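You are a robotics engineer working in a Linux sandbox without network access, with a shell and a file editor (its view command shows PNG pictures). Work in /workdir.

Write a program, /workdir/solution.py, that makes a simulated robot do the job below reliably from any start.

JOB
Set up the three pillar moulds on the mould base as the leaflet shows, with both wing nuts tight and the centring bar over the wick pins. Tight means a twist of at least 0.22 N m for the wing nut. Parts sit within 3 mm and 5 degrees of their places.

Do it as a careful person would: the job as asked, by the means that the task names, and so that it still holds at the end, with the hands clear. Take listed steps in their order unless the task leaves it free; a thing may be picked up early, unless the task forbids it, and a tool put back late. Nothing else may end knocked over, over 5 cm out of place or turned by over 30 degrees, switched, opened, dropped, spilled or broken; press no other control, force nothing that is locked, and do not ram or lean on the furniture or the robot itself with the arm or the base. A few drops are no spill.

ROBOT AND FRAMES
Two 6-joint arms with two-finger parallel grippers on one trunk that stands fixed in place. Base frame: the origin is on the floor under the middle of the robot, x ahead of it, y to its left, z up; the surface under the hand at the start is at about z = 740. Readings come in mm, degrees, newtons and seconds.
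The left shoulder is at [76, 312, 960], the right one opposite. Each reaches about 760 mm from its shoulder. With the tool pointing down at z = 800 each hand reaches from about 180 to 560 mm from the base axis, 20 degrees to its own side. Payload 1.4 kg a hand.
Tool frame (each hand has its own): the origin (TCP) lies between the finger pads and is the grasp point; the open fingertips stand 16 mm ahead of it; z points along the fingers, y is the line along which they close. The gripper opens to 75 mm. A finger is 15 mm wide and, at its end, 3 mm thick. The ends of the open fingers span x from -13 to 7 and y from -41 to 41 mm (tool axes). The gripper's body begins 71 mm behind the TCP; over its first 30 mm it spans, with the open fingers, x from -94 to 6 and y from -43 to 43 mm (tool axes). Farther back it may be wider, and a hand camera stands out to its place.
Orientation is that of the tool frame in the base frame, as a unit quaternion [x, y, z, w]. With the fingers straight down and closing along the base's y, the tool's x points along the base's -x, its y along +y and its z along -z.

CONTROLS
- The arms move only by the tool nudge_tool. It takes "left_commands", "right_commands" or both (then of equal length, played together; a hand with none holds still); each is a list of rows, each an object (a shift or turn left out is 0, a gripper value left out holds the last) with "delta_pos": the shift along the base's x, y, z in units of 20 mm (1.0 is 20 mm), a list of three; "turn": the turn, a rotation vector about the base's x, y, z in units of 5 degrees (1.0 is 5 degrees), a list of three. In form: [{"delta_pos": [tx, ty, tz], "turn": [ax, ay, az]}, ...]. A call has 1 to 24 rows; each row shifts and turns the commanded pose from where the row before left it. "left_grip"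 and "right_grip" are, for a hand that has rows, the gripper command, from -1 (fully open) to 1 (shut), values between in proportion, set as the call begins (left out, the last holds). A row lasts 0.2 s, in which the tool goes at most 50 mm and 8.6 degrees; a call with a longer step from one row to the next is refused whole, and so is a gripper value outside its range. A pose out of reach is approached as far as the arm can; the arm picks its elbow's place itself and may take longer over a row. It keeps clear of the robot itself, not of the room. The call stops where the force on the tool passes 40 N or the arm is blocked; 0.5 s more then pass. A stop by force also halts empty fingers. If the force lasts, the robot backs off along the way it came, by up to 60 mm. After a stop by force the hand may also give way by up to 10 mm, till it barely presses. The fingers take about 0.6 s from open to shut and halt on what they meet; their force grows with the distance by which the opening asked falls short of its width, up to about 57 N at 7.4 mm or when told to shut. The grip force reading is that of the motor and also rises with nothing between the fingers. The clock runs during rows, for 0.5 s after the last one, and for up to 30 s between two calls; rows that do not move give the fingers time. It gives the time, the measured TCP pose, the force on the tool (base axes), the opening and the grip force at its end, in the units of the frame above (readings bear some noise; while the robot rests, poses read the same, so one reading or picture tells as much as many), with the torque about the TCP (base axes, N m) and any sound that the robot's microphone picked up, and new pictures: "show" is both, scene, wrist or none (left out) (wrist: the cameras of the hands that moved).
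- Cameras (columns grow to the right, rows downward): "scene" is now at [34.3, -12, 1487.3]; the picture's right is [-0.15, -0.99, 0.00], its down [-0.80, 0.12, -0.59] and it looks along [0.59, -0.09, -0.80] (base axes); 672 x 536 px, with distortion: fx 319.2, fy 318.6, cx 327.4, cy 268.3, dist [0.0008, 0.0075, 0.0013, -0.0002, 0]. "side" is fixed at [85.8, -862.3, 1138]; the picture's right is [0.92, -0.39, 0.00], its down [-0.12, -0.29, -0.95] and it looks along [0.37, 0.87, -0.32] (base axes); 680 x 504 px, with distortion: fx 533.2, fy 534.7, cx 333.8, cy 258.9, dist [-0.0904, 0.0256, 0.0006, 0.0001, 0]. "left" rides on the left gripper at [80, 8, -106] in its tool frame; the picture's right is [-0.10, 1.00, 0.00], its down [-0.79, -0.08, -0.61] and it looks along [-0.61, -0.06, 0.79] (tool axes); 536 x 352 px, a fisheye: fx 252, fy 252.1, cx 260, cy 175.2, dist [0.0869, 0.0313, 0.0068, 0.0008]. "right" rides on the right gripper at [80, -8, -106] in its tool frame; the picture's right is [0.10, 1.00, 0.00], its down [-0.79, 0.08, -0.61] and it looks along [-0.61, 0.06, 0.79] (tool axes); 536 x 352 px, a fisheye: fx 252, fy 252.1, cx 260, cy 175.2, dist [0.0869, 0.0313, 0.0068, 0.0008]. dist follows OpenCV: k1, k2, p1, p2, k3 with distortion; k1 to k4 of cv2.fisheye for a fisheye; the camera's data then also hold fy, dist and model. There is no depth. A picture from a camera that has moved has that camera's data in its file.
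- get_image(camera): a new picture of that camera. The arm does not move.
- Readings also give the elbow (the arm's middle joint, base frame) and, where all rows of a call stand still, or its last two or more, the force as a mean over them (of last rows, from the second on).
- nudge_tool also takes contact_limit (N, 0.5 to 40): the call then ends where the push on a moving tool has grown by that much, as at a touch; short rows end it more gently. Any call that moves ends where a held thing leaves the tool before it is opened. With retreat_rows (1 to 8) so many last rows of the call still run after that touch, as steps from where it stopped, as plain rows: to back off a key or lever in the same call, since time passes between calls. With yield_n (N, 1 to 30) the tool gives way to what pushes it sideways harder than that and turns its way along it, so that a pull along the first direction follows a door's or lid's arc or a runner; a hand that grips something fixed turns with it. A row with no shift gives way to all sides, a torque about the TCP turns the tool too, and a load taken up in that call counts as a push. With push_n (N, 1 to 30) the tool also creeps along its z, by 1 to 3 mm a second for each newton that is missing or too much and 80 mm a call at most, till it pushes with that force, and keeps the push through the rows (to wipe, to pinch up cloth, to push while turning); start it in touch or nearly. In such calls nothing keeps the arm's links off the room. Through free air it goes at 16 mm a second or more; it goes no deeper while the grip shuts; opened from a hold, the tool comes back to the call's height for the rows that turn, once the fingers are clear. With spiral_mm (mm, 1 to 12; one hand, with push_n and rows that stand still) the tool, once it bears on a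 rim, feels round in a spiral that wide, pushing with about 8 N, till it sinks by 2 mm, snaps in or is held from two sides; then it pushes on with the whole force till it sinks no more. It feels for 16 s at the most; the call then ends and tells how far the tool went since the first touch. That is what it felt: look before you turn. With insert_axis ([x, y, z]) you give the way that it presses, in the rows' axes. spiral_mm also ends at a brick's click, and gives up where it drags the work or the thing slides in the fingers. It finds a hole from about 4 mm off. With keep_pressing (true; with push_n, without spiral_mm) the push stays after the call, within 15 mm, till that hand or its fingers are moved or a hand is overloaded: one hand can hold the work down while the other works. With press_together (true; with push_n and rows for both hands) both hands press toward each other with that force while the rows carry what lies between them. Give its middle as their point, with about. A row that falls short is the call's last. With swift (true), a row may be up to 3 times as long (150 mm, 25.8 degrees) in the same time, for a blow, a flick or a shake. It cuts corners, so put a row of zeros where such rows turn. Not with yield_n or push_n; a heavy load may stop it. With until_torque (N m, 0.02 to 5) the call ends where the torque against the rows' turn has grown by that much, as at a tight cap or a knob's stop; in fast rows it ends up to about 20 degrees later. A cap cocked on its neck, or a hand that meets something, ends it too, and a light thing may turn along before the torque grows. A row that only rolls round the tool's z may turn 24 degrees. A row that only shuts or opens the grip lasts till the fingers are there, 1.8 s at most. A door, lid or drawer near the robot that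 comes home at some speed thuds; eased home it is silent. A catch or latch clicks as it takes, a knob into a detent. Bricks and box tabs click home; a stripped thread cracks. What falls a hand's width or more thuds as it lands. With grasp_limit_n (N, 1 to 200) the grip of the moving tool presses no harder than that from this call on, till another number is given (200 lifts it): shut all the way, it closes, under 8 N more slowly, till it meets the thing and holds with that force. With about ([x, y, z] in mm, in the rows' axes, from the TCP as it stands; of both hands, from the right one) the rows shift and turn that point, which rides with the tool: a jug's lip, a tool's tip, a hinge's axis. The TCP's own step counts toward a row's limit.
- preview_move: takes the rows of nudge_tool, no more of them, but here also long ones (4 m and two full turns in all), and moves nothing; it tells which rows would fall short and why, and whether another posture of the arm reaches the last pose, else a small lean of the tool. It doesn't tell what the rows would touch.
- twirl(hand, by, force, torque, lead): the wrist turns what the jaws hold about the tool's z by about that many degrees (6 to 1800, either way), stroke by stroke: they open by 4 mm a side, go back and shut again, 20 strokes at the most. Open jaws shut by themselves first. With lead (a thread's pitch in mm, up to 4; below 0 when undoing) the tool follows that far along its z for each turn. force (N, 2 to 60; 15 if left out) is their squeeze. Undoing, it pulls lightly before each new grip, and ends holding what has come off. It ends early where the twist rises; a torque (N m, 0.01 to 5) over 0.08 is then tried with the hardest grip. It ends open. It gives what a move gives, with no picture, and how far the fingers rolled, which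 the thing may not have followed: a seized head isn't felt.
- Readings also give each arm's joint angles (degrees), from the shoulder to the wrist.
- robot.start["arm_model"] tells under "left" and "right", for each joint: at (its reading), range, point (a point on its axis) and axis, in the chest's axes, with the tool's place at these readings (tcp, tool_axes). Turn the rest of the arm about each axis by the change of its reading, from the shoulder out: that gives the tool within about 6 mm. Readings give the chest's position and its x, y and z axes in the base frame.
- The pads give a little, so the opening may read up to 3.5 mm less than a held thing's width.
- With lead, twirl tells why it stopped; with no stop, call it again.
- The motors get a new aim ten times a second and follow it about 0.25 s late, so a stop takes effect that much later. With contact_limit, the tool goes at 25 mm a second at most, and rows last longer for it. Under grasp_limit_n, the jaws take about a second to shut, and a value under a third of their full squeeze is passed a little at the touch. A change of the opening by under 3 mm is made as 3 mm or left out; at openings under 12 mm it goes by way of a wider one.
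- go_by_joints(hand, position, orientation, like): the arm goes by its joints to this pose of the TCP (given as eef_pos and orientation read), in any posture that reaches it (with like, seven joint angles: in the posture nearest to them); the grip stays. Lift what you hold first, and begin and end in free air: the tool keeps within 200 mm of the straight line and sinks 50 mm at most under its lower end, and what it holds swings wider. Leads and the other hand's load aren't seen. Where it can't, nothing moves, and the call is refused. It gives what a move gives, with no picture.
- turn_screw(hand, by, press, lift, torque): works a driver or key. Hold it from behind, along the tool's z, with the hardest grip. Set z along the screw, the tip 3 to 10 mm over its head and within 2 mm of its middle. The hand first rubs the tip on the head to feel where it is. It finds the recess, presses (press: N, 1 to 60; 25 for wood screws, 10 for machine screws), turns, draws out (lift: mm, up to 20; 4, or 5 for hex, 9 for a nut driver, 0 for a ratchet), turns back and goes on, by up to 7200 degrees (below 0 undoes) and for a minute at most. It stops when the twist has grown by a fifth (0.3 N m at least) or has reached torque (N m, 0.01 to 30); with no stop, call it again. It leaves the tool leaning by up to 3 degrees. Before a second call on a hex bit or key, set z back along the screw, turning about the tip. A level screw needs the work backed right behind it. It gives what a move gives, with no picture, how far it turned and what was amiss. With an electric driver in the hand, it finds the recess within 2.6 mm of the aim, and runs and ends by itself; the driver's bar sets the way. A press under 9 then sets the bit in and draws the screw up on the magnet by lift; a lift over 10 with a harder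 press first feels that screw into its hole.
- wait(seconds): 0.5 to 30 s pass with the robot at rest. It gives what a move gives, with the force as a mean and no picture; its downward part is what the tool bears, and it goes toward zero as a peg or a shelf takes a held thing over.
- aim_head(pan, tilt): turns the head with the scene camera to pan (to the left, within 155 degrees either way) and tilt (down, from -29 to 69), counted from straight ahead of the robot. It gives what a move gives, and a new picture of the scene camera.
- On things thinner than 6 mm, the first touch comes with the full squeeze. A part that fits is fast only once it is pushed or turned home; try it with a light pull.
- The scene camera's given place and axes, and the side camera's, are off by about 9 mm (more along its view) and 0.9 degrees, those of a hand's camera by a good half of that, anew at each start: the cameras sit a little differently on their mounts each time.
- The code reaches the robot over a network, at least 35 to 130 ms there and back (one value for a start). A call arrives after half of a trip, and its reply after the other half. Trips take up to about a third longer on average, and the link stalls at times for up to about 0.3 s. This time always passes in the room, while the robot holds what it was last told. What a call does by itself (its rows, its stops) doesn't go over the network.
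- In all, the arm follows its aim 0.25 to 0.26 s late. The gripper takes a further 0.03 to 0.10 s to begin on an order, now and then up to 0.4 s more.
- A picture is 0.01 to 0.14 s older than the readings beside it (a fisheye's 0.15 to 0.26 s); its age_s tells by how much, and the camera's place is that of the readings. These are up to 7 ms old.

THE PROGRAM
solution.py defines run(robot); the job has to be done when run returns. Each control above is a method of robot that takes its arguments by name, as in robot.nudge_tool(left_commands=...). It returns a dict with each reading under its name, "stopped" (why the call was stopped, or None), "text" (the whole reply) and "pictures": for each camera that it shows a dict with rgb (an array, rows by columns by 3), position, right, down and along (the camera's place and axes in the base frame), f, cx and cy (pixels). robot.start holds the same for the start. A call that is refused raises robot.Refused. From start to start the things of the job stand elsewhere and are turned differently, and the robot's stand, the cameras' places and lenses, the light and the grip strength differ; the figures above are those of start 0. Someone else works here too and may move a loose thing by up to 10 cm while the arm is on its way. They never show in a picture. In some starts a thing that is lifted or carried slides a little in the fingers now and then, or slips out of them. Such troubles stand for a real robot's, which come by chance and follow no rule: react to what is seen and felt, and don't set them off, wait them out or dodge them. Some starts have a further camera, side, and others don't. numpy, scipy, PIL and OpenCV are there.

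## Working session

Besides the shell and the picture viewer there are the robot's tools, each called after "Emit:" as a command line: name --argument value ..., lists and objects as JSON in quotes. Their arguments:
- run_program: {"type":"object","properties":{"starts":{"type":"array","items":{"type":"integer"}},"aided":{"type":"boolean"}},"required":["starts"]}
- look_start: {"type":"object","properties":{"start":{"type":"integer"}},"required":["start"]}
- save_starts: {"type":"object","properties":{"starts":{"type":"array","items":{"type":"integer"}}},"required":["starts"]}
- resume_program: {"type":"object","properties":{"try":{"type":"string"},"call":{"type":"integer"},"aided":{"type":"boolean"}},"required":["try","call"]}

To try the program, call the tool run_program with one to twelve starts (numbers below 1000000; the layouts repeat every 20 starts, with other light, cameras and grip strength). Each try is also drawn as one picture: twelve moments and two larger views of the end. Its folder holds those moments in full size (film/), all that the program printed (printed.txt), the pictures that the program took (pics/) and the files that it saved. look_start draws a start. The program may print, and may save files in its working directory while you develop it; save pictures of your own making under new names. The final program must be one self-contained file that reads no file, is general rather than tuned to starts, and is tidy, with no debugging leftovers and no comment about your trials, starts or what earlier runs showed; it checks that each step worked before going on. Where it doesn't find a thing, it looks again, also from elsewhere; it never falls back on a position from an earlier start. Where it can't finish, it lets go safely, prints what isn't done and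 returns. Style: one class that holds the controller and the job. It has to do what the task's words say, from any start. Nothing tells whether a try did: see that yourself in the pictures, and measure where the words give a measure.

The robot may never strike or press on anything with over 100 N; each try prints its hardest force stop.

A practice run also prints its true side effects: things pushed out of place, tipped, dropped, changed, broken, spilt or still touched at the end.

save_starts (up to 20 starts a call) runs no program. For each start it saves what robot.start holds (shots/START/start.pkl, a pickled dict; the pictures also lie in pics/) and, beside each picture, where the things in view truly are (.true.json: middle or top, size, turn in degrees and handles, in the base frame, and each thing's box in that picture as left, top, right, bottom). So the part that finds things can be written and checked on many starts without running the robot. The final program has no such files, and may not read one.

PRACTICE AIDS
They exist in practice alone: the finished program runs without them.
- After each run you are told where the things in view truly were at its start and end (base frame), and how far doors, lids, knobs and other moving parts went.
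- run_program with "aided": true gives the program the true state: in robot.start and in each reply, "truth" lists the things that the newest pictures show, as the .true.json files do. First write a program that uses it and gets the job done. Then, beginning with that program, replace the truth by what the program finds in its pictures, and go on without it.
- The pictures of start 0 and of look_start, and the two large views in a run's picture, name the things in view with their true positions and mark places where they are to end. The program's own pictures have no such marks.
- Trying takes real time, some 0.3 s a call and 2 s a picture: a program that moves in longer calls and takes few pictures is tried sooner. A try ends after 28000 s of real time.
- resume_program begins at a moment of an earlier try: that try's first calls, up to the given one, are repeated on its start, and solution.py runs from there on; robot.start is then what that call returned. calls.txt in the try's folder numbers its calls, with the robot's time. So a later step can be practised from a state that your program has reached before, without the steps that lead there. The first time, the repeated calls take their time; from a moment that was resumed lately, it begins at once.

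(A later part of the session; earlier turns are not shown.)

```bash
cd /workdir; sed -n 1,235p src/job.py
```

```text
from ctl import *
#--
    def check_hold(self, arm, v):
        """See how the held part sits in the fingers."""
        held = arm.held
        lever = np.eye(6)
        lever[:3, 3:] = np.radians(np.cross(np.eye(3), held.first[:3, 3] - held.grasp.pad)).T
        doubt = lever @ np.diag(held.part.give) ** 2 @ lever.T
        tool = v.T @ inv(arm.mount)
        held.part.T = tool @ held.T
        others = [(shape, inv(tool) @ T) for shape, T in self.around(held.part, held.part.T)]
        own = Bag(**{**vars(v), 'T': arm.mount})
        found = max((fit([own], held.part.shape, frame(x * X) @ held.T, doubt, others, (6, 4, 3, 2, 2), held.first) for x in (0, -3, 3)),
                    key=lambda f: f.score)
        if found.score > .4:
            held.T = found.T
        held.part.T = tool @ held.T

    # Planning

    def awkwardness(self, arm, part, poses, aims, opening, rise, touch):
        """The cost of working on a part with the tool at each pose; infinite where it is out of reach or meets something."""
        cost = np.full(len(poses), np.inf)
        at = np.flatnonzero((poses[:, 2, 2] < -.05) & (abs(poses[:, 2, 1]) < .6))
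        ways = np.array([poses[at], poses[at] @ frame(-BACK * Z), frame(rise * Z) @ poses[at]])
        q = joints(arm, ways)
        spare = room(arm, q).min(0)
        fine = spare > 1
        if fine.any():
            free = np.minimum(*(self.clearance(arm, way, min(75, opening), part, touch) for way in ways[:2, fine]))
            sight = np.linspace((ways[0, fine] @ arm.mount)[:, :3, 3], aims[at[fine]], 30, axis=1)[:, :-3]
            cost[at[fine]] = np.where(free > 0, 12 / spare[fine] + 6 / (abs(free) + .5) + (q[0, fine, 5] / 150) ** 2
                                      + np.interp(q[0, fine, 2], [28, 45], [6, 0])
                                      + np.interp(self.least_gap(sight, 0, part), [0, 12], [4, 0]), np.inf)
        return cost

    def choices(self, part, places, rise, gape=None, grasps=None):
        """For each arm, place and grasp, how awkward the best tool pose is, and how the part is turned for it."""
        places = np.array(places)[:, None] @ part.same
        aims = places[..., :3, 3].reshape(-1, 3) + 12 * Z
        cost = np.array([[self.awkwardness(arm, part, (places @ g.T).reshape(-1, 4, 4), aims, g.width + (gape or g.gape), rise, g.touch)
                          .reshape(places.shape[:2]) + g.cost / 2 for g in grasps or part.grasps] for arm in self.arms]).swapaxes(1, 2)
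        return cost.min(3), places[np.arange(len(places))[:, None], cost.argmin(3)]

    def improvise(self, part, n=2500):
        """Rough grasps, drawn at random, for shifting a part that the proper ones do not reach."""
        found, draw = [], self.chance
        for ends, across, width in part.pinches:
            S = part.T @ part.same[draw.integers(len(part.same), size=n)]
            skew, along, depth = draw.normal(0, .12, (n, 3)), draw.uniform(-1, 1, n), draw.uniform(5, 14.5, n)
            y = unit(S[:, :3, :3] @ across + skew)
            z = unit(cross(y, cross(draw.normal(0, .8, (n, 3)) * [1, 1, 0] - Z, y)))
            R, pads = np.stack([cross(y, z), y, z], 2), np.outer(depth, Z) - 2 * X
            points = np.insert(np.mean(ends, 0) + np.outer(along, np.ptp(ends, axis=0) / 2), 3, 1, axis=1)
            poses = frames((S @ points[..., None])[:, :3, 0] - (R @ pads[..., None])[..., 0], R)
            own = 30 * np.linalg.norm(skew, axis=1) + 4 * abs(along) + depth / 2
            for arm in self.arms:
                cost = own + np.maximum(*(self.awkwardness(arm, part, poses, poses[:, :3, 3], width + gape, 30, part.flat) for gape in (0, 13)))
                found += [(cost[i], Bag(T=inv(part.T) @ poses[i], pad=pads[i], width=width, gape=13, touch=part.flat, cost=2 * own[i], rough=True))
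                          for i in np.argsort(cost)[:8] if cost[i] < np.inf]
        return [g for _, g in sorted(found, key=lambda pair: pair[0])[:10]]

    def rested(self, part, lean, yaws, count):
        """Poses of the part, leaning by so much about its x, on free and level spots between it and the base."""
        ends = np.array([board.T[:3, 3] for board in self.boards])
        x, y = spread(ends[:, 0].mean() + np.arange(-100, 131, 23), np.arange(ends[1, 1] - 85, ends[0, 1] + 86, 23))
        P = np.c_[x, y, self.level_under(np.c_[x, y, x])]
        P = P[(P[:, 2] <= BOARD) & (self.least_gap((P + 45 * Z)[:, None], 0, part) > 35)]
        P = P[np.argsort(np.linalg.norm(P - part.T[:3, 3], axis=1) + np.linalg.norm(P - self.base.T[:3, 3], axis=1))]
        turns = ROUND[::24 // yaws] @ resting(part, lean)
        half = np.ptp(put(turns[0], corners(part)), axis=0) / 2 + 8
        outline = np.column_stack(spread(*(np.linspace(-h, h, 2 + int(h / 8)) for h in half[:2]), [15])) @ ROUND[::24 // yaws, :3, :3].swapaxes(1, 2)
        chosen, poses = [], np.zeros((0, 4, 4))
        for p in P:
            if len(chosen) < count and all(np.linalg.norm(p - c) > 55 for c in chosen):
                level = (self.level_under((outline + p).reshape(-1, 3)) == p[2]).reshape(yaws, -1).all(1)
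                fine = level & (self.least_gap(outline + p, 0, part) > 14)
                chosen, poses = chosen + [p] * int(fine.any()), np.r_[poses, frame(p) @ turns[fine]]
        return poses

    def sweeps(self, arm, nut, T):
        """How far each grasp can turn a nut at T in one stroke, for starts ten degrees apart."""
        way = screwed(T[:3, 3], np.arange(0, 360, 10))[:, None] @ T @ np.array([g.T for g in nut.grasps])
        q = joints(arm, way)
        fine = (room(arm, q) > 2) & (room(arm, joints(arm, way @ frame(-25 * Z))) > 0) & [not g.touch for g in nut.grasps]
        if fine.any():
            fine[fine] = self.clearance(arm, way[fine], 50, nut) > .5
        fine &= np.roll(fine, -1, 0) & (abs(np.roll(q[..., 5], -1, 0) - q[..., 5]) < 60)
        return np.array([np.cumprod(np.roll(fine, -k, 0), 0).sum(0) for k in range(36)]) * 10

    def goals(self, part):
        """The options for bringing a part home; a nut must leave the wrist room to turn it."""
        home = self.base.T @ part.home
        if part.kind != 'nut':
            return self.choices(part, [home], part.rise, 7)
        sweeps = np.array([self.sweeps(arm, part, home) for arm in self.arms])
        places = home @ frames(np.zeros(3), spin(Z, -np.arange(0, 360, 10)))
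        cost = np.where(sweeps > 70, 6 - sweeps / 40 + [20 * (g.width < 30) for g in part.grasps], np.inf)
        return cost, np.broadcast_to(places[:, None], sweeps.shape + (4, 4))

    def plan(self, part):
        """The next move of a part: straight to its goal if that is easy, else to a spot from which it is."""
        def move(grasps, start, end, final):
            cost = start[0] + end[0]
            i, j, k = np.unravel_index(cost.argmin(), cost.shape)
            return Bag(cost=cost.min(), arm=self.arms[i], grasp=grasps[k], start=start[1][i, 0, k], end=end[1][i, j, k], final=final)
        start = self.choices(part, [part.T], 30)
        lying = part.T[2, 2] < .8 if part.kind == 'nut' else abs(part.T[2, 2]) < .8
        final = not (lying and part.kind == 'nut')
        if final:
            goal = self.goals(part)
        else:
            goals = np.concatenate([self.rested(part, lean, 12, 8) for lean in (24, 31, 37)])
            cost, poses = self.choices(part, goals, 30)
            goal = cost + np.interp(goals[:, 2, 2], [.8, .91], [6, 0])[:, None], poses
        moves = [move(part.grasps, start, goal, final)]
        stops = np.zeros((0, 4, 4))
        if moves[0].cost > (9 if final else 22) or part.failures > 2:
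            if final and part.kind != 'pin':
                stops = self.rested(part, 0, 24 if len(part.same) < 24 else 1, 16)
            if lying:
                stops = np.r_[stops, self.rested(part, part.leans[-1], 12, 8)]
        if len(stops):
            cost, poses = self.choices(part, stops, 30)
            onward = (cost + goal[0].min(1, keepdims=True)).min((0, 2))[:, None] + 1
            moves.append(move(part.grasps, start, (cost + onward, poses), False))
            rough = self.improvise(part) if min(m.cost for m in moves) > 35 or part.failures > 2 else []
            if rough:
                cost, poses = self.choices(part, stops, 30, grasps=rough)
                moves.append(move(rough, self.choices(part, [part.T], 30, grasps=rough), (cost + onward - 15, poses), False))
        best = min(moves, key=lambda m: m.cost)
        if best.cost == np.inf:
            raise Setback('no grasp is in reach')
        return best

    # Handling

    def take(self, arm, part, g, force):
        """Move in on a part from behind the grasp and shut the fingers on it."""
        before = arm.opening
        for back in (22, 8, 0):
            self.line(arm, part.T @ g.T @ frame(-back * Z))
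        self.settle(arm, part.T @ g.T, .8, 2, g.pad)
        if g.touch:
            self.line(arm, frame(-2 * Z) @ part.T @ g.T, touch=True)
        width = self.grip(arm, 0, force)
        if not max(g.width * (.3 if g.rough else 1) - 5, 1) < width < g.width + (8 if g.rough else 3):
            self.grip(arm, before)
            self.line(arm, self.pose(arm) @ frame(-BACK * Z), 10)
            raise Setback('the fingers did not close on it')
        first = moved(frame(), gap(inv(self.pose(arm)) @ part.T @ g.T, frame()) * [1, 0, 1, 0, 1, 0]) @ inv(g.T)
        arm.held = Bag(part=part, T=first, first=first, grasp=g, width=width, origin=part.T)

    def pick(self, move, part):
        arm, g = self.make_way(move.arm), move.grasp
        part.T = move.start
        self.grip(arm, min(75, g.width + g.gape))
        self.travel(arm, part.T @ g.T @ frame(-BACK * Z))
        found = self.refit(part, [self.look(arm, part.T[:3, 3])], 14, [4, 4, .7, .5, .5, 2])
        if found.score < .35:
            raise Setback('it is not where it was')
        part.T = found.T
        self.take(arm, part, g, part.force)
        self.line(arm, frame(30 * Z) @ self.pose(arm), 6)

    def release(self, arm, back=BACK):
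        held, arm.held = arm.held, None
        held.part.T = self.pose(arm) @ held.T
        self.grip(arm, np.clip(held.width + (7 if held.part.kind == 'plate' else 11), 14, 75))
        self.line(arm, self.pose(arm) @ frame(-back * Z), 10)

    def lower(self, arm, T, end=-1.):
        """Lower the held part toward a pose till it is there or bears on something."""
        stalls = 0
        while self.height(arm, T) > end and stalls < 2:
            before = self.height(arm, T)
            self.line(arm, frame(Z * min(before - 3.5, before * .4)) @ T @ inv(arm.held.T), 3, touch=True)
            stalls = stalls + 1 if before - self.height(arm, T) < 1 else 0

    def press(self, arm, T, force, shake):
        """Push the held part down toward a pose with a growing force."""
        held, drift = arm.held, np.zeros(6)
        miss = gap(self.pose(arm) @ held.T, T)
        for push in [*np.arange(4, force, 3), force, force]:
            before, goal = miss[2], frame(Z * miss[2]) @ T @ inv(held.T)
            drift += .5 * (joints(arm, goal) - joints(arm, self.pose(arm))) * (push > 4)
            stopped = self.bear(arm, goal, held.T[:3, 3], -push * Z, shake, drift)
            miss = gap(self.pose(arm) @ held.T, T)
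            if stopped or miss[2] < -6 or np.linalg.norm(miss[:2]) > 6 or (miss[2] < 1.5 and before - miss[2] < 1.2):
                break
        self.relax(arm)

    def set_down(self, arm, T):
        self.travel(arm, frame(25 * Z) @ T @ inv(arm.held.T))
        self.check_hold(arm, self.look(arm, T[:3, 3]))
        self.lower(arm, T, -4)
        self.relax(arm)
        self.release(arm)

    def plain_spot(self, arm, T):
        """A pose near T in which the camera sees the held part's foot against the bare table."""
        poses = frames(T[:3, 3] + [s * r + Z * h for h in (10, 50) for r in (50, 80, 110) for s in ring(1, 0, n=12)], T[:3, :3])
        poses = poses[(room(arm, joints(arm, poses)) > 2) & (self.clearance(arm, poses) > 15)]
        if not len(poses):
            return T
        feet, eyes = (poses @ arm.held.T)[:, :3, 3], (poses @ arm.mount)[:, :3, 3]
        behind = np.linspace(feet, feet + (feet - eyes) * ((TABLE - feet[:, 2]) / (feet - eyes)[:, 2])[:, None], 8, axis=1)
        free = np.min([distance(t, behind).min(1) for t in self.things if t.T is not None and t is not arm.held.part], 0)
        return poses[np.argmax(np.minimum(free, 35) - np.linalg.norm(poses[:, :3, 3] - T[:3, 3], axis=1) / 20)]

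    def hover(self, arm, T, height):
        """Bring the held part exactly over a pose."""
        self.settle(arm, frame(height * Z) @ T @ inv(arm.held.T), .6, 4, arm.held.T[:3, 3])

    def height(self, arm, T):
        """How far the held part is over a pose."""
        return (self.pose(arm) @ arm.held.T - T)[2, 3]

    def anchor(self, arm, thing, views, reach, doubt):
        """Let a thing whose place is known show where the hand is; gives the fit."""
        found = self.refit(thing, views, reach, doubt)
        if found.score > .45:
            shift = frame(thing.T[:3, 3] - found.T[:3, 3])
            arm.foot = shift @ arm.foot
            for v in views:
                v.T = shift @ v.T
        return found

    def take_aim(self, arm, T):
        """See where the held part and its place are from the hand."""
        part = arm.held.part
        v = self.look(arm, T[:3, 3])
        if part.kind in ('pin', 'tube'):
            seal = min(self.seals, key=lambda s: np.linalg.norm(s.T[:3, 3] - T[:3, 3]))
            self.anchor(arm, seal, [v], 4, [1.5, 1.5, .2, .2, .2, .2])
```

```bash
cd /workdir; sed -n 236,460p src/job.py
```

```text
        if part.kind != 'pin':
            self.check_hold(arm, v)

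    def thread(self, arm, T):
        """Turn the held nut onto its stud, and try it with a light pull."""
        held = arm.held
        self.lower(arm, T, -4)
        down = frame(self.height(arm, T) * Z) @ T @ inv(held.T)
        self.bear(arm, down, held.T[:3, 3], -3 * Z)
        way = screwed(T[:3, 3], np.arange(5, 61, 5)) @ down
        self.follow(arm, way, touch=True)
        before = self.height(arm, T)
        self.bear(arm, way[-1], held.T[:3, 3], 5 * Z)
        caught = self.height(arm, T) < min(before + 3.5, 3.5)
        self.relax(arm)
        return caught

    def push_home(self, arm, T):
        """Lower the held part into its place and press it home."""
        part = arm.held.part
        self.lower(arm, T)
        self.press(arm, T, part.push, part.shake)
        self.look(arm, T[:3, 3])
        return self.height(arm, T) < part.mouth / 3 + 2.5

    def seat(self, arm, T):
        """Bring the held part home, feeling about for its place if it does not go in at once."""
        held, part = arm.held, arm.held.part
        above = frame((part.rise + 8) * Z) @ T
        if part.kind == 'pin':
            self.travel(arm, self.plain_spot(arm, above @ inv(held.T)), 15)
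            self.check_hold(arm, self.snap(arm))
        self.travel(arm, above @ inv(held.T), 15)
        self.hover(arm, T, part.rise + 4)
        self.take_aim(arm, T)
        for aside in np.r_[np.zeros((2, 3)), ring(1.5, 0, n=5), ring(2.8, 0, n=5)]:
            self.hover(arm, T, part.mouth + 4)
            self.take_aim(arm, T)
            self.hover(arm, frame(aside) @ T, part.mouth + 2.5)
            if (self.thread if part.kind == 'nut' else self.push_home)(arm, frame(aside) @ T):
                break
        else:
            self.hover(arm, T, part.rise + 8)
            raise Setback('it does not go into its place')
        self.release(arm)
        part.T = frame(T[:3, 3], part.T[:3, :3]) if part.kind == 'nut' else T
        found = self.refit(part, [self.look(arm, T[:3, 3])], 6, [2, 2, 1, 2, 2, 2])
        miss = abs(gap(found.T, part.T))
        part.seated = found.score > .3 and miss[:3].max() < 5 and miss[3:5].max() < 6
        if not part.seated:
            part.T = found.T
            raise Setback('it does not sit in its place')

    def install(self, part):
        """Take a part one move nearer to its place."""
        self.locate(part)
        self.inspect(part)
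        move = self.plan(part)
        self.pick(move, part)
        (self.set_down if not move.final else self.seat_bar if part is self.bar else self.seat)(move.arm, move.end)

    def stroke(self, arm, nut):
        """Turn a nut on as far as the wrist goes; gives whether it is tight."""
        sweeps = self.sweeps(arm, nut, nut.T)[::18]
        j, k = np.unravel_index((np.minimum(sweeps, 200) / [1 + g.cost / 15 for g in nut.grasps]).argmax(), sweeps.shape)
        g, nut.T = nut.grasps[k], nut.T @ nut.same[j]
        if not sweeps[j, k]:
            raise Setback('no grasp is in reach')
        if arm.opening < g.width + 9:
            self.grip(arm, g.width + 11)
        self.travel(arm, nut.T @ g.T @ frame(-25 * Z), 8)
        found = self.anchor(arm, nut, [self.look(arm, nut.T[:3, 3])], 6, [2, 2, .5, .3, .3, 8])
        if found.score > .45:
            nut.T = frame(nut.T[:3, 3], spin(Z, angle(Z, X, found.T[:3, 0])))
        self.take(arm, nut, g, 200)

        def turned(degrees):
            return screwed((self.pose(arm) @ arm.held.T)[:3, 3], degrees) @ self.pose(arm)

        def twist():
            return self.now[arm.side + '_ft_torque'][2]
        start, tight = self.pose(arm), False
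        if self.follow(arm, turned(np.arange(5, min(sweeps[j, k], 221), 5)), until_torque=.25):
            for _ in range(5):
                self.follow(arm, turned([2, 4]), touch=True)
                tight = twist() > TIGHT
                if tight:
                    break
            self.relax(arm)
        after = screwed(nut.T[:3, 3], (10 - angle(Z, start[:3, 1], self.pose(arm)[:3, 1])) % 360 - 10) @ nut.T
        self.release(arm, 25)
        nut.T = after
        return tight

    def tighten(self, nut):
        arm = self.make_way(max(self.arms, key=lambda a: self.sweeps(a, nut, nut.T).max()))
        for _ in range(40):
            if self.stroke(arm, nut):
                nut.tight = True
                return
        raise Setback('it does not get tight')

    def tips(self, views):
        """Where the views show the tips of the pins, which lean in their holes."""
        found = []
        for pin in self.pins:
            top = frame(put(pin.T, 126 * Z))
            others = self.around(pin, top)
            T = slide(views, PIN_TIP, top, 18, others, level=True)
            found.append(fit(views, PIN_TIP, T, [3, 3, 2, 2, 2, 1], others, (3, 2, 2), slack=.3).T[:3, 3])
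        return np.array(found)

    def slip_on(self, arm, T):
        """Slip the held bar over the pins at a slant, one by one, each following it to the next one's tip."""
        held, views = arm.held, []
        for side in (-1, 1):
            self.travel(arm, T @ frame([0, 55 * side, 42]) @ inv(held.T), 10)
            views.append(self.snap(arm) if views else self.look(arm, T[:3, 3]))
            self.check_hold(arm, views[-1])
        self.anchor(arm, self.plate, views, 6, [3, 3, 3, .3, .3, .3])
        tips = put(inv(T), self.tips(views))
        tips = tips[np.argsort(-tips[:, 0])]
        tips[:, 2] = tips[:, 2].mean()
        stages = [(pin, depth, 5) for pin in range(3) for depth in (-2.2, -2, 3)] + [(2, 8, 2.5), (2, 13, 0)]
        for pin, depth, slant in [(0, -12, 5), *stages]:
            goal = T @ frame(tips[pin] - depth * Z, turn(slant * Y)) @ frame(-HOLES[pin])
            self.line(arm, goal @ inv(held.T), 3, touch=True)
            if depth > 0 and (put(self.pose(arm) @ held.T, HOLES) - put(goal, HOLES))[:, 2].max() > 2.8:
                return False
        self.lay_bar(arm, T)
        self.check_hold(arm, self.snap(arm))
        return abs(put(inv(T) @ self.bar.T, HOLES)[:, 2]).max() < 6

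    def lay_bar(self, arm, T):
        self.hover(arm, T, 3)
        self.lower(arm, T)
        self.relax(arm)

    def seat_bar(self, arm, T):
        """Put the held bar over the pins, and shift it till it lies in the middle."""
        bar, g = self.bar, arm.held.grasp
        for _ in range(5):
            if self.slip_on(arm, T):
                break
            self.relax(arm)
            self.line(arm, frame(32 * Z) @ self.pose(arm), 4)
        else:
            raise Setback('it does not go over the pins')
        for tolerance in 1.6, 1.8, 2, 2.2, 2.4:
            self.release(arm)
            views = self.two_views(T[:3, 3], bar)
            for v in views:
                self.anchor(arm, self.plate, [v], 4, [2, 2, 2, .3, .3, .3])
            bar.T = T
            found, flat = (self.refit(bar, views, 12, [4, 4, loose, loose, loose, 3], .3) for loose in (3, .2))
            if flat.score < max(.4, found.score - .1):
                bar.T = found.T
                break
            bar.T = flat.T
            bar.seated = np.linalg.norm(put(inv(T) @ bar.T, HOLES) - HOLES, axis=1).max() < tolerance
            if bar.seated:
                return
            self.grip(self.make_way(arm), g.width + g.gape)
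            self.travel(arm, bar.T @ g.T @ frame(-BACK * Z))
            self.anchor(arm, bar, [self.look(arm, T[:3, 3])], 6, [2, 2, 2, .3, .3, 1])
            self.take(arm, bar, g, bar.force)
            self.lay_bar(arm, T)
        raise Setback('it does not sit in its place')

    def empty_hands(self):
        for arm in self.arms:
            if arm.held:
                self.set_down(arm, arm.held.origin)

    def persist(self, part, step, done):
        """Repeat a step till it has worked, putting back what is in hand after each setback."""
        for _ in range(12):
            if done():
                return
            try:
                self.empty_hands()
                step(part)
            except Setback as trouble:
                part.failures += 1
                print(f'{part.name}: {trouble}')
        if not done():
            raise LookupError(f'the {part.name} could not be set up')

    def get_ready(self):
        self.fold(self.left)
        for arm in self.arms:
            self.park(arm)
        self.find_bench()
        self.calibrate()

    def assemble(self):
        for part in self.parts:
            self.persist(part, self.install, lambda: part.seated)
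            if part is self.nuts[-1]:
                for nut in self.nuts:
                    self.persist(nut, self.tighten, lambda: nut.tight)

    def withdraw(self):
        self.empty_hands()
        for arm in self.arms:
            self.park(arm)

    def run(self):
        for steps in (self.get_ready, self.assemble), (self.withdraw,):
            try:
                for step in steps:
                    step()
            except (Setback, LookupError, self.robot.Refused) as trouble:
                print('Cannot go on:', trouble)
        undone = [f'{p.name} not in place' for p in self.parts if not p.seated] + ['wing nut not tight' for n in self.nuts if not n.tight]
        print('Not done: ' + ', '.join(undone) if undone else 'The moulds are set up.')


def run(robot):
    Moulds(robot).run()
```

```bash
cd /workdir; cat src/vis.py; cat ed.py; cat x6.py; cat dry.py
```

```text
from functools import lru_cache
from types import SimpleNamespace as Bag

import cv2
import numpy as np
from scipy.optimize import least_squares
from scipy.spatial import ConvexHull
from scipy.spatial.transform import Rotation

X, Y, Z = np.eye(3)
BRASSY = .56
CHANNELS = {None: [1, 1, 1, 0, 0], 'red': [0, 0, 0, 1, 0], 'brass': [0, 0, 0, 0, 1]}


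def unit(v):
    v = np.asarray(v, float)
    return v / (np.linalg.norm(v, axis=-1, keepdims=True) + 1e-12)


def cross(a, b):
    """The cross product along the last axis; for small arrays much quicker than numpy's."""
    return a[..., [1, 2, 0]] * b[..., [2, 0, 1]] - a[..., [2, 0, 1]] * b[..., [1, 2, 0]]


def turn(v):
    """Rotation matrix of a rotation vector in degrees."""
    return cv2.Rodrigues(np.radians(np.asarray(v, float)))[0]


def turn_of(R):
    """Rotation vectors in degrees of one or many rotation matrices."""
    return np.degrees([cv2.Rodrigues(M)[0] for M in R.reshape(-1, 3, 3)]).reshape(R.shape[:-1])


def frame(p=(0, 0, 0), R=None):
    T = np.eye(4)
    T[:3, 3] = p
    if R is not None:
        T[:3, :3] = R
    return T


def inv(T):
    return frame(-T[:3, 3] @ T[:3, :3], T[:3, :3].T)


def put(T, P):
    return np.asarray(P, float) @ T[:3, :3].T + T[:3, 3]


def moved(T, d):
    """T shifted by d[:3] and turned by d[3:] about its own origin, in outer axes."""
    return frame(T[:3, 3] + d[:3], turn(d[3:]) @ T[:3, :3])


def gap(A, B):
    """The d with moved(B, d) == A."""
    return np.concatenate([(A - B)[..., :3, 3], turn_of(A[..., :3, :3] @ B[..., :3, :3].swapaxes(-1, -2))], -1)


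def spin(axis, degrees):
    """Rotation matrices about one axis for an array of angles."""
    x, y, z = axis
    K = np.array([[0, -z, y], [z, 0, -x], [-y, x, 0]])
    a = np.radians(degrees)[..., None, None]
    return np.eye(3) + np.sin(a) * K + (1 - np.cos(a)) * (K @ K)


def angle(axis, a, b):
    """The angle from a to b about the axis, in degrees."""
    return np.degrees(np.arctan2(cross(a, b) @ axis, (a * b).sum(-1) - (a @ axis) * (b @ axis)))


def wrap(degrees, period=360):
    return (degrees + period / 2) % period - period / 2


def frames(p, R):
    """An array of poses from arrays of places and axes."""
    T = np.zeros(np.broadcast_shapes(np.shape(p)[:-1], np.shape(R)[:-2]) + (4, 4))
    T[..., :3, :3], T[..., :3, 3], T[..., 3, 3] = R, p, 1
    return T


def spread(*axes):
    """All combinations of the given values, one flat array for each axis."""
    return [a.ravel() for a in np.meshgrid(*(np.asarray(a, float) for a in axes), indexing='ij')]


def solid(points, sign=1, style='step', pitch=3.0, tint=None):
    """A convex body (sign 1) or cavity (sign -1) with sample points along its edges."""
    points = np.asarray(points, float)
    hull = ConvexHull(points)
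    normals = hull.equations[:, :3]
    rows = []
    for i, face in enumerate(hull.simplices):
        for k, j in enumerate(hull.neighbors[i]):
            if j > i and normals[i] @ normals[j] < .99999:
                a, b = points[np.delete(face, k)]
                length = np.linalg.norm(b - a)
                n = max(1, round(length / pitch))
                rows += [np.r_[a + (b - a) * (s + .5) / n, (b - a) / length, normals[i], normals[j], length / n]
                         for s in range(n)]
    return Bag(sign=sign, style=style, tint=tint, planes=np.unique(hull.equations.round(5), axis=0), edges=np.array(rows),
               points=points[hull.vertices], centre=points.mean(0),
               reach=np.linalg.norm(points - points.mean(0), axis=1).max())


def ring(r, z, x=0., n=None):
    a = np.linspace(0, 2 * np.pi, n or (48 if r > 12 else 24 if r > 3 else 16), endpoint=False)
    r = r / np.cos(a[1] / 2) ** .7
    return np.c_[x + r * np.cos(a), r * np.sin(a), z + 0 * a]


def rod(r, z0, z1, x=0., r1=None, **more):
    low = ring(r, z0, x)
    return solid(np.r_[low, ring(r1 or r, z1, x, len(low))], **more)


def box(xs, ys, zs, **more):
    return solid([(x, y, z) for x in xs for y in ys for z in zs], **more)


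def depth_in(solids, P, D, start=.15, end=None):
    """How much material the rays P + t D pass for t from start to end."""
    total = np.zeros(len(P))
    end = np.full(len(P), 1e4) if end is None else end
    for s in solids:
        w = s.centre - P
        near = np.flatnonzero((w * w).sum(1) - (w * D).sum(1) ** 2 < s.reach ** 2)
        if len(near):
            rate = D[near] @ s.planes[:, :3].T
            t = -(P[near] @ s.planes[:, :3].T + s.planes[:, 3]) / np.where(abs(rate) < 1e-9, 1e-9, rate)
            t0 = np.maximum(np.where(rate <= -1e-9, t, -1e9).max(1), start)
            t1 = np.minimum(np.where(rate > -1e-9, t, 1e9).min(1), end[near])
            total[near] += s.sign * np.maximum(t1 - t0, 0)
    return total


def make_view(pic, white=1.):
    """A picture with its camera, its colours divided by the camera's cast, and the channels in which edges are sought."""
    rgb = pic['rgb']
    axes = Rotation.from_matrix(np.array([pic['right'], pic['down'], pic['along']], float).T).as_matrix()
    v = Bag(rgb=rgb, T=frame(pic['position'], axes), f=(pic['f'], pic.get('fy', pic['f'])),
            c=(pic['cx'], pic['cy']), k=list(pic.get('dist', [0] * 5)),
            fish=pic.get('model') == 'fisheye', size=np.array(rgb.shape[1::-1]))
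    v.smooth = cv2.GaussianBlur((rgb / white).astype(np.float32), (0, 0), .6)
    v.level = float(np.percentile(v.smooth[..., 1], 80))
    r, g, b = np.moveaxis(v.smooth, 2, 0) * (180 / v.level)
    v.channels = np.dstack([(r + g + b) / 3, 1.6 * (r - g), 1.1 * ((r + g) / 2 - b),
                            *(np.minimum(tint_map(v, tint), 1.1) * 120 for tint in ('red', 'brass'))])
    v.free = np.ones(rgb.shape[:2], np.uint8)
    return v


def tint_map(v, tint):
    """How well each pixel answers to a tint, from about 0 to about 1."""
    r, g, b = np.moveaxis(v.smooth, 2, 0)
    total = r + g + b + .15 * v.level
    if tint == 'brass':
        brass, glare = (np.minimum(r, g) - b) / total / .24, np.clip((v.rgb[..., 1].astype(np.float32) - 218) / 55, 0, 1)
        patches = cv2.connectedComponents((brass + glare > BRASSY).astype(np.uint8))[1]
        share = np.bincount(patches.ravel(), (brass > BRASSY).ravel()) / np.maximum(np.bincount(patches.ravel()), 1)
        return brass + glare * (share > .1)[patches]
    return {'red': lambda: (r - g) / total / .33,
            'blue': lambda: (b - r) / total / .3,
            'wood': lambda: np.minimum((r - b) / total / .1, 3 - 4 * tint_map(v, 'red')),
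            'grey': lambda: np.minimum(1.3 - (2 * g - r - b) / total / .03, 2 - abs(r - b) / total / .04),
            'gold': lambda: (tint_map(v, 'brass') - .5) / .2,
            'shade': lambda: 2 - g / v.level / .4}[tint]()


def lens(v, C):
    """Pixels of points given in the camera's frame."""
    k, (x, y, z) = v.k, np.moveaxis(C, -1, 0)
    if v.fish:
        r = np.sqrt(x * x + y * y) + 1e-9
        t = np.minimum(np.arctan2(r, z), 1.6)
        tt = t * t
        m = t * (1 + tt * (k[0] + tt * (k[1] + tt * (k[2] + tt * k[3])))) / r
        x, y = x * m, y * m
    else:
        x, y = np.clip([x, y] / np.maximum(z, 1), -2, 2)
        rr = x * x + y * y
        m = 1 + rr * (k[0] + rr * (k[1] + rr * k[4]))
        x, y = x * m + 2 * k[2] * x * y + k[3] * (rr + 2 * x * x), y * m + 2 * k[3] * x * y + k[2] * (rr + 2 * y * y)
    return np.stack([x * v.f[0] + v.c[0], y * v.f[1] + v.c[1]], -1)


def pixel(v, P):
    return lens(v, put(inv(v.T), P))


def ray(v, uv):
    uv = np.asarray(uv, float)
    w = (uv - v.c) / v.f
    for _ in range(40):
        r = np.linalg.norm(w, axis=-1, keepdims=True) + 1e-9
        C = np.concatenate([w * np.sin(r) / r, np.cos(r)] if v.fish else [w, r * 0 + 1], -1)
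        w = w + .5 * (uv - lens(v, C * 100)) / v.f
    return unit(C) @ v.T[:3, :3].T


def at_height(v, uv, z):
    d = ray(v, uv)
    return v.T[:3, 3] + d * ((z - v.T[2, 3]) / np.minimum(d[..., 2], -.05))[..., None]


def sample(image, uv):
    flat = uv.reshape(-1, 2).astype(np.float32)
    flat = np.r_[flat, np.zeros((-len(flat) % 512, 2), np.float32)].reshape(-1, 512, 2)
    out = cv2.remap(image, flat, None, cv2.INTER_LINEAR, borderMode=cv2.BORDER_REPLICATE)
    return out.reshape((-1,) + image.shape[2:])[:uv.size // 2].reshape(uv.shape[:-1] + image.shape[2:])


def edges_seen(v, shape, T, bodies):
    """The edge points of a shape at T that the view should show; of a tinted shape only its silhouette."""
    eye = put(inv(T), v.T[:3, 3])
    rows = []
    for s in shape:
        if s.style:
            e = s.edges
            d = eye - e[:, :3]
            limb = (d * e[:, 6:9]).sum(1) * (d * e[:, 9:12]).sum(1) < 0
            sharp = (e[:, 6:9] * e[:, 9:12]).sum(1) < .8
            keep = limb if s.tint or s.style == 'limb' else sharp | (limb & (s.sign > 0))
            if s.style in ('line', 'top'):
                keep = e[:, 2] > s.points[:, 2].max() - .01
            e = e[keep]
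            rows.append(np.c_[put(T, e[:, :3]), e[:, 3:6] @ T[:3, :3].T, e[:, 12], np.tile([s.style == 'line', *CHANNELS[s.tint]], (len(e), 1))])
    e = np.concatenate(rows)
    uv = pixel(v, e[:, :3])
    ok = ((uv > 3) & (uv < v.size - 4)).all(1)
    ok[ok] = v.free[tuple(uv[ok, ::-1].round().astype(int).T)] > 0
    for body, at in bodies:
        Q = put(inv(at), e[ok, :3])
        D = put(inv(at), v.T[:3, 3]) - Q
        start = -300 if body is shape and shape[0].tint else .15
        ok[ok] = depth_in(body, Q, unit(D), start, np.linalg.norm(D, axis=1)) < .3
    return e[ok]


def outline(v, shape, T, others=(), mates=()):
    """What the view should show of a shape at T and of the mates that are fixed to it, with the others in the way."""
    bodies = [(shape, T), *((mate, T @ at) for mate, at in mates)]
    e = np.concatenate([edges_seen(v, *body, [*bodies, *others]) for body in bodies])
    uv = pixel(v, e[:, :3])
    along = pixel(v, e[:, :3] + .1 * e[:, 3:6]) - uv
    return Bag(P=put(inv(T), e[:, :3]), uv=uv, normal=unit(along[:, ::-1] * [1, -1]), line=e[:, 7] > 0, channels=e[:, 8:],
               span=np.minimum(np.linalg.norm(along, axis=1) * 10 * e[:, 6], 6))


def profiles(v, o, reach):
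    """Edge strength across each outline point, every half pixel."""
    s = np.arange(-2 * reach - 3, 2 * reach + 3.1) / 2
    along = o.normal[:, ::-1] * [1, -1]
    uv = o.uv[:, None, None] + o.normal[:, None, None] * s[:, None, None] + along[:, None, None] * np.c_[[-1, 0, 1]]
    I = sample(v.channels, uv).mean(2) * o.channels[:, None]
    step = np.linalg.norm(I[:, 4:-2] - I[:, 2:-4], axis=2)
    dip = np.maximum(np.minimum(I[:, 6:, 0], I[:, :-6, 0]) - I[:, 3:-3, 0], 0)
    dip = np.where(dip > 0, (I[:, 6:, 0] + I[:, :-6, 0]) / 2 - I[:, 3:-3, 0], 0)
    return s[3:-3], np.where(o.line[:, None], dip, step)


def match(v, o, reach):
    """The nearest clear edge across each outline point: its offset in pixels and its weight."""
    s, g = profiles(v, o, reach)
    mid, before, after = g[:, 1:-1], g[:, :-2], g[:, 2:]
    worth = (mid >= before) * (mid > after) * mid / (mid + 12) * np.exp(-(s[1:-1] / reach) ** 2)
    i = np.arange(len(g)), worth.argmax(1)
    offset = s[1:-1][i[1]] + .25 * (after[i] - before[i]) / np.maximum(2 * mid[i] - before[i] - after[i], 1e-3)
    weight = (worth[i] > 0) * mid[i] ** 2 / (mid[i] ** 2 + 36)
    return np.clip(offset, -reach, reach), weight


def fit(views, shape, T, doubt, others=(), reaches=(5, 3, 2, 2), prior=None, slack=.01, mates=()):
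    """Move the shape till its edges lie on those in the views.

    doubt is how far (mm, degrees) the prior may be off; each view may be shifted by about slack mm."""
    prior = T if prior is None else prior
    n = 6 + 2 * len(views)
    stiff = np.diag([0] * 6 + [(np.linalg.norm(v.T[:3, 3] - T[:3, 3]) / v.f[0] / slack) ** 2 for v in views for _ in 'uv'])
    stiff[:6, :6] = np.diag(1 / np.array(doubt, float) ** 2) if np.ndim(doubt) == 1 else np.linalg.inv(doubt)
    shifts = np.zeros((len(views), 2))
    for reach in reaches:
        rows, misses, weights, spans = [], [], [], []
        for i, v in enumerate(views):
            o = outline(v, shape, T, others, mates)
            if len(o.P) > 5:
                A = np.zeros((len(o.P), n))
                A[:, :6] = np.transpose([((pixel(v, put(moved(T, d), o.P)) - o.uv) * o.normal).sum(1) * 20
                                         for d in np.eye(6) / 20])
                A[:, 6 + 2 * i:8 + 2 * i] = o.normal
                o.uv = o.uv + shifts[i]
                offset, weight = match(v, o, reach)
                rows, misses, weights, spans = rows + [A], misses + [-offset], weights + [weight], spans + [o.span]
        if not rows:
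            return Bag(T=T, score=0., seen=0., info=stiff[:6, :6])
        A, r, weight, span = map(np.concatenate, (rows, misses, weights, spans))
        d = np.zeros(n)
        for soft in (reach / 2, reach / 3, reach / 4, reach / 5):
            w = .5 * weight * span / (1 + ((r + A @ d) / soft) ** 2)
            info = A.T @ (A * w[:, None]) + stiff
            d = -np.linalg.solve(info, A.T @ (w * r) + stiff @ np.r_[gap(T, prior), shifts.ravel()])
        T, shifts = moved(T, d[:6]), shifts + d[6:].reshape(-1, 2)
    return Bag(T=T, score=(weight * span) @ np.exp(-(r + A @ d) ** 2) / span.sum(), seen=span.sum(),
               info=np.linalg.inv(np.linalg.inv(info)[:6, :6]))


def grain(image):
    """Edge direction as a doubled-angle vector that saturates with contrast."""
    gx, gy = (cv2.Sobel(image, -1, *d).reshape(image.shape[:2] + (-1,)) / 8 for d in ((1, 0), (0, 1)))
    return np.dstack([(gx * gx - gy * gy).sum(2), 2 * (gx * gy).sum(2)]) / ((gx * gx + gy * gy).sum(2) + 30)[..., None]


def slide(views, shape, T, reach, others=(), mates=(), turns=(0,), level=False):
    """Try shifts within reach pixels, across the line of sight or on the level; gives the pose that the views bear out best."""
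    outlines = [outline(v, shape, T, others, mates) for v in views]
    P = np.concatenate([o.P for o in outlines])
    if len(P) < 6:
        return T
    middle, last = put(T, P).mean(0), views[-1]
    axis = Z if level else unit(middle - last.T[:3, 3])
    across = unit(np.cross(axis, X if level else last.T[:3, 1]))
    a, b, spins = spread(*[np.arange(-reach, reach + .1, 1.5)] * 2, turns)
    R = spin(axis, spins)
    shifts = (np.outer(a, across) + np.outer(b, np.cross(axis, across))) * np.linalg.norm(middle - last.T[:3, 3]) / last.f[0]
    poses, votes = frames(middle + shifts - R @ middle, R) @ T, 0
    stride = 1 + len(P) // 400
    for v, o in zip(views, outlines):
        if len(o.P):
            if not hasattr(v, 'grain'):
                v.grain = cv2.GaussianBlur(grain(v.channels[..., :3]) * v.free[..., None], (0, 0), 1.2)
            doubled = np.c_[o.normal[:, 0] ** 2 - o.normal[:, 1] ** 2, 2 * o.normal.prod(1)] * o.span[:, None]
            points = np.insert(o.P, 3, 1, axis=1)[::stride].astype(np.float32)
            batches = np.array_split((inv(v.T) @ poses)[:, :3].swapaxes(1, 2).astype(np.float32), 1 + len(poses) // 400)
            votes = votes + np.concatenate([sample(v.grain, lens(v, points @ B)).reshape(len(B), -1) @ doubled[::stride].ravel()
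                                            for B in batches])
    return poses[np.argmax(votes * (1 - .15 * (a * a + b * b) / reach ** 2))]
def edit(f,*pairs):
    s=open(f).read()
    for a,b in pairs:
        assert s.count(a)==1,(s.count(a),a)
        s=s.replace(a,b,1)
    open(f,'w').write(s)
def cut(f,a,b,new):
    s=open(f).read(); i=s.index(a); j=len(s) if b is None else s.index(b,i); open(f,'w').write(s[:i]+new+s[j:])
def script(m):
    a = m.right
    def go(q, n, ease=False):
        s = np.linspace(0, 1, n + 1)[1:]; s = s * s * (3 - 2 * s) if ease else s
        s = m.steer(a, a.q + np.outer(s, q - a.q), 2); a.lead = np.zeros(6); e = a.q - q; p = np.array(m.now['right_eef_pos'])
        m.call('wait', seconds=1); d = np.linalg.norm(p - m.now['right_eef_pos'])
        if s: m.call('wait', seconds=2); m.steer(a, np.linspace(a.q, q, 12)[1:], 3); a.lead = np.zeros(6)
        return f"{e[abs(e).argmax()]:.1f}@{abs(e).argmax()+1}/{d:.0f}" + ('' if not s else 'BLOCK' if 'block' in s else 'F' + s.split(' at ')[1].split()[0])
    far = lambda elbow: np.array([-15, 66 - elbow / 2 + 15, elbow, 74, 114, 72.])
    park = np.array([-60, *FOLDED, 0.]); go(park, 12)
    for elbow in (28, 21, 21):
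        print('via', elbow, go(far(50), 15), go(far(elbow), 14), go(far(50), 14), go(park, 15))
    for elbow in (28, 21):
        print('ease', elbow, go(far(elbow), 22, True), go(park, 22, True))
    print('quick out', go(far(50), 15), go(far(21), 14), go(far(50), 4), go(park, 15))
    print('quick in', go(far(21), 15), go(far(50), 14), go(park, 15))
    print('direct', go(far(50), 15), go(far(21), 14), go(park, 15))
    print('half', go(far(50), 15), go(far(21), 14), go((park + far(21)) / 2, 8), go(park, 7))
from data import *
import solution as S, time
from solution import *
class Fake:
    class Refused(Exception): pass
    def __init__(s,D):
        s.start=D['start']; s.now=dict(s.start); s.a={h:make_arm(s.start,h) for h in('left','right')}; s.T={h:reading(s.start,h) for h in s.a}; s.n=0; s.width=0; s.limit=0
    def nudge_tool(s,**k):
        s.now=dict(s.now,stopped=None,text='',time=s.now['time']+.5); s.n+=1
        for h in s.a:
            rows=k.get(h+'_commands',[]); assert len(rows)<=24; s.now['time']+=.2*len(rows)
            for r in rows:
                d=np.r_[np.array(r.get('delta_pos',[0,0,0]))*20,np.array(r.get('turn',[0,0,0]))*5]
                assert np.linalg.norm(d[:3])<50 and np.linalg.norm(d[3:])<8.6,d
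                s.T[h]=moved(s.T[h],d); q=inverse(s.a[h],s.T[h]); s.limit=min(s.limit,room(s.a[h],q))
                s.now[h+'_joint angles']=list(np.insert(q,2,0))
            s.now[h+'_eef_pos']=s.T[h][:3,3]; s.now[h+'_orientation']=Rotation.from_matrix(s.T[h][:3,:3]).as_quat(); s.now[h+'_ft_torque']=[0,0,1]
            if h+'_grip' in k:
                assert -1<=k[h+'_grip']<=1
                o=(1-k[h+'_grip'])*37.5; s.now[h+'_opening']=o if o>0 else s.width
        if 'until_torque' in k: s.now['stopped']='torque'
        return s.now
    def wait(s,**k): return s.now
    def get_image(s,camera): return dict(s.now,pictures=s.start['pictures'],truth=[])
S._fit=lambda views,shape,T,*a,**k:Bag(T=k.get('prior',T),score=.9,seen=999); S.slide=lambda v,s,T,*a,**k:T
def nut_pose(p,t):
    T=frame(R=turn(Z*t['yaw'])@turn(X*t['tilt'])); return frame(t['centre']-middle_of(p,T))@T
class Dry(Dev):
    def get_ready(m):
        D=m.D; g=lambda n:[t for t in D['truth'] if t['name']==n]
        for t,s in zip(m.landmarks,D['state']['things']): t.T=s[0]
        off=np.r_[m.base.T[:2,3]-g('mould base')[0]['centre'][:2],0]
        m.rack_pins(); m.shelf.T=m.boards[0].T; L=g('mould leaflet')[0]
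        m.furniture[0].T=frame([*L['centre'][:2],740]+off,turn(Z*wrap(L['yaw'],90)))@frame(-96.5*X); m.furniture[1].T=frame(m.boards[1].T[:3,3]+[230,-215,0])
        for p in m.seals+m.tubes+[m.plate,m.bar]:
            t=[t for t in D['truth'] if t['name'].replace('mould ','')==p.name][0]; p.T=frame(off)@truth_pose(t,np.ptp(corners(p)[:,2]))
        for p,t in zip(m.nuts,g('wing nut')): p.T=frame(off)@nut_pose(p,t)
        m.changed=False
        for a in m.arms: m.park(a)
    def take(m,arm,part,g,f): m.robot.r.width=g.width; super().take(arm,part,g,f)
    def tumble(m,part,*a): return Bag(T=part.T,score=.9)
    def laid(m,p,T): return (super().laid(p,T)[0] if p.kind=='nut' and 10<tilt_of(T)<45 else T),True
    def press(m,arm,T,*a): m.hover(arm,T,0)
    def thread(m,arm,T): super().thread(arm,T); return True
    def slip_on(m,arm,T): super().slip_on(arm,T); m.hover(arm,T,0); return True
    def mark(m,l): pass
    def set_down(m,arm,T): p=arm.held.part; super().set_down(arm,T); p.T=T
os.makedirs('tmp/fake',exist_ok=True); os.chdir('tmp/fake')
for i in map(int,sys.argv[1:]):
    LOG.clear(); D=load(i); f=Fake(D); m=Dry(f); m.D=D; t=time.time(); m.run()
    print(i,round(time.time()-t),f.n,round(f.now['time']),round(f.limit),' '.join((lambda w:w[-1][:2]+w[0][0]+':'+l.split('cost ')[0].split()[-1][0]+l.split('cost ')[1].split()[0]+('' if 'True' in l else 'R' if 'rough' in l else '*'))(l[8:].split(' left')[0].split(' right')[0].split()) for l in LOG if l.startswith('>> PLAN')),flush=True)
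    open(f'log{i}.txt','w').write('\n'.join(LOG))
```

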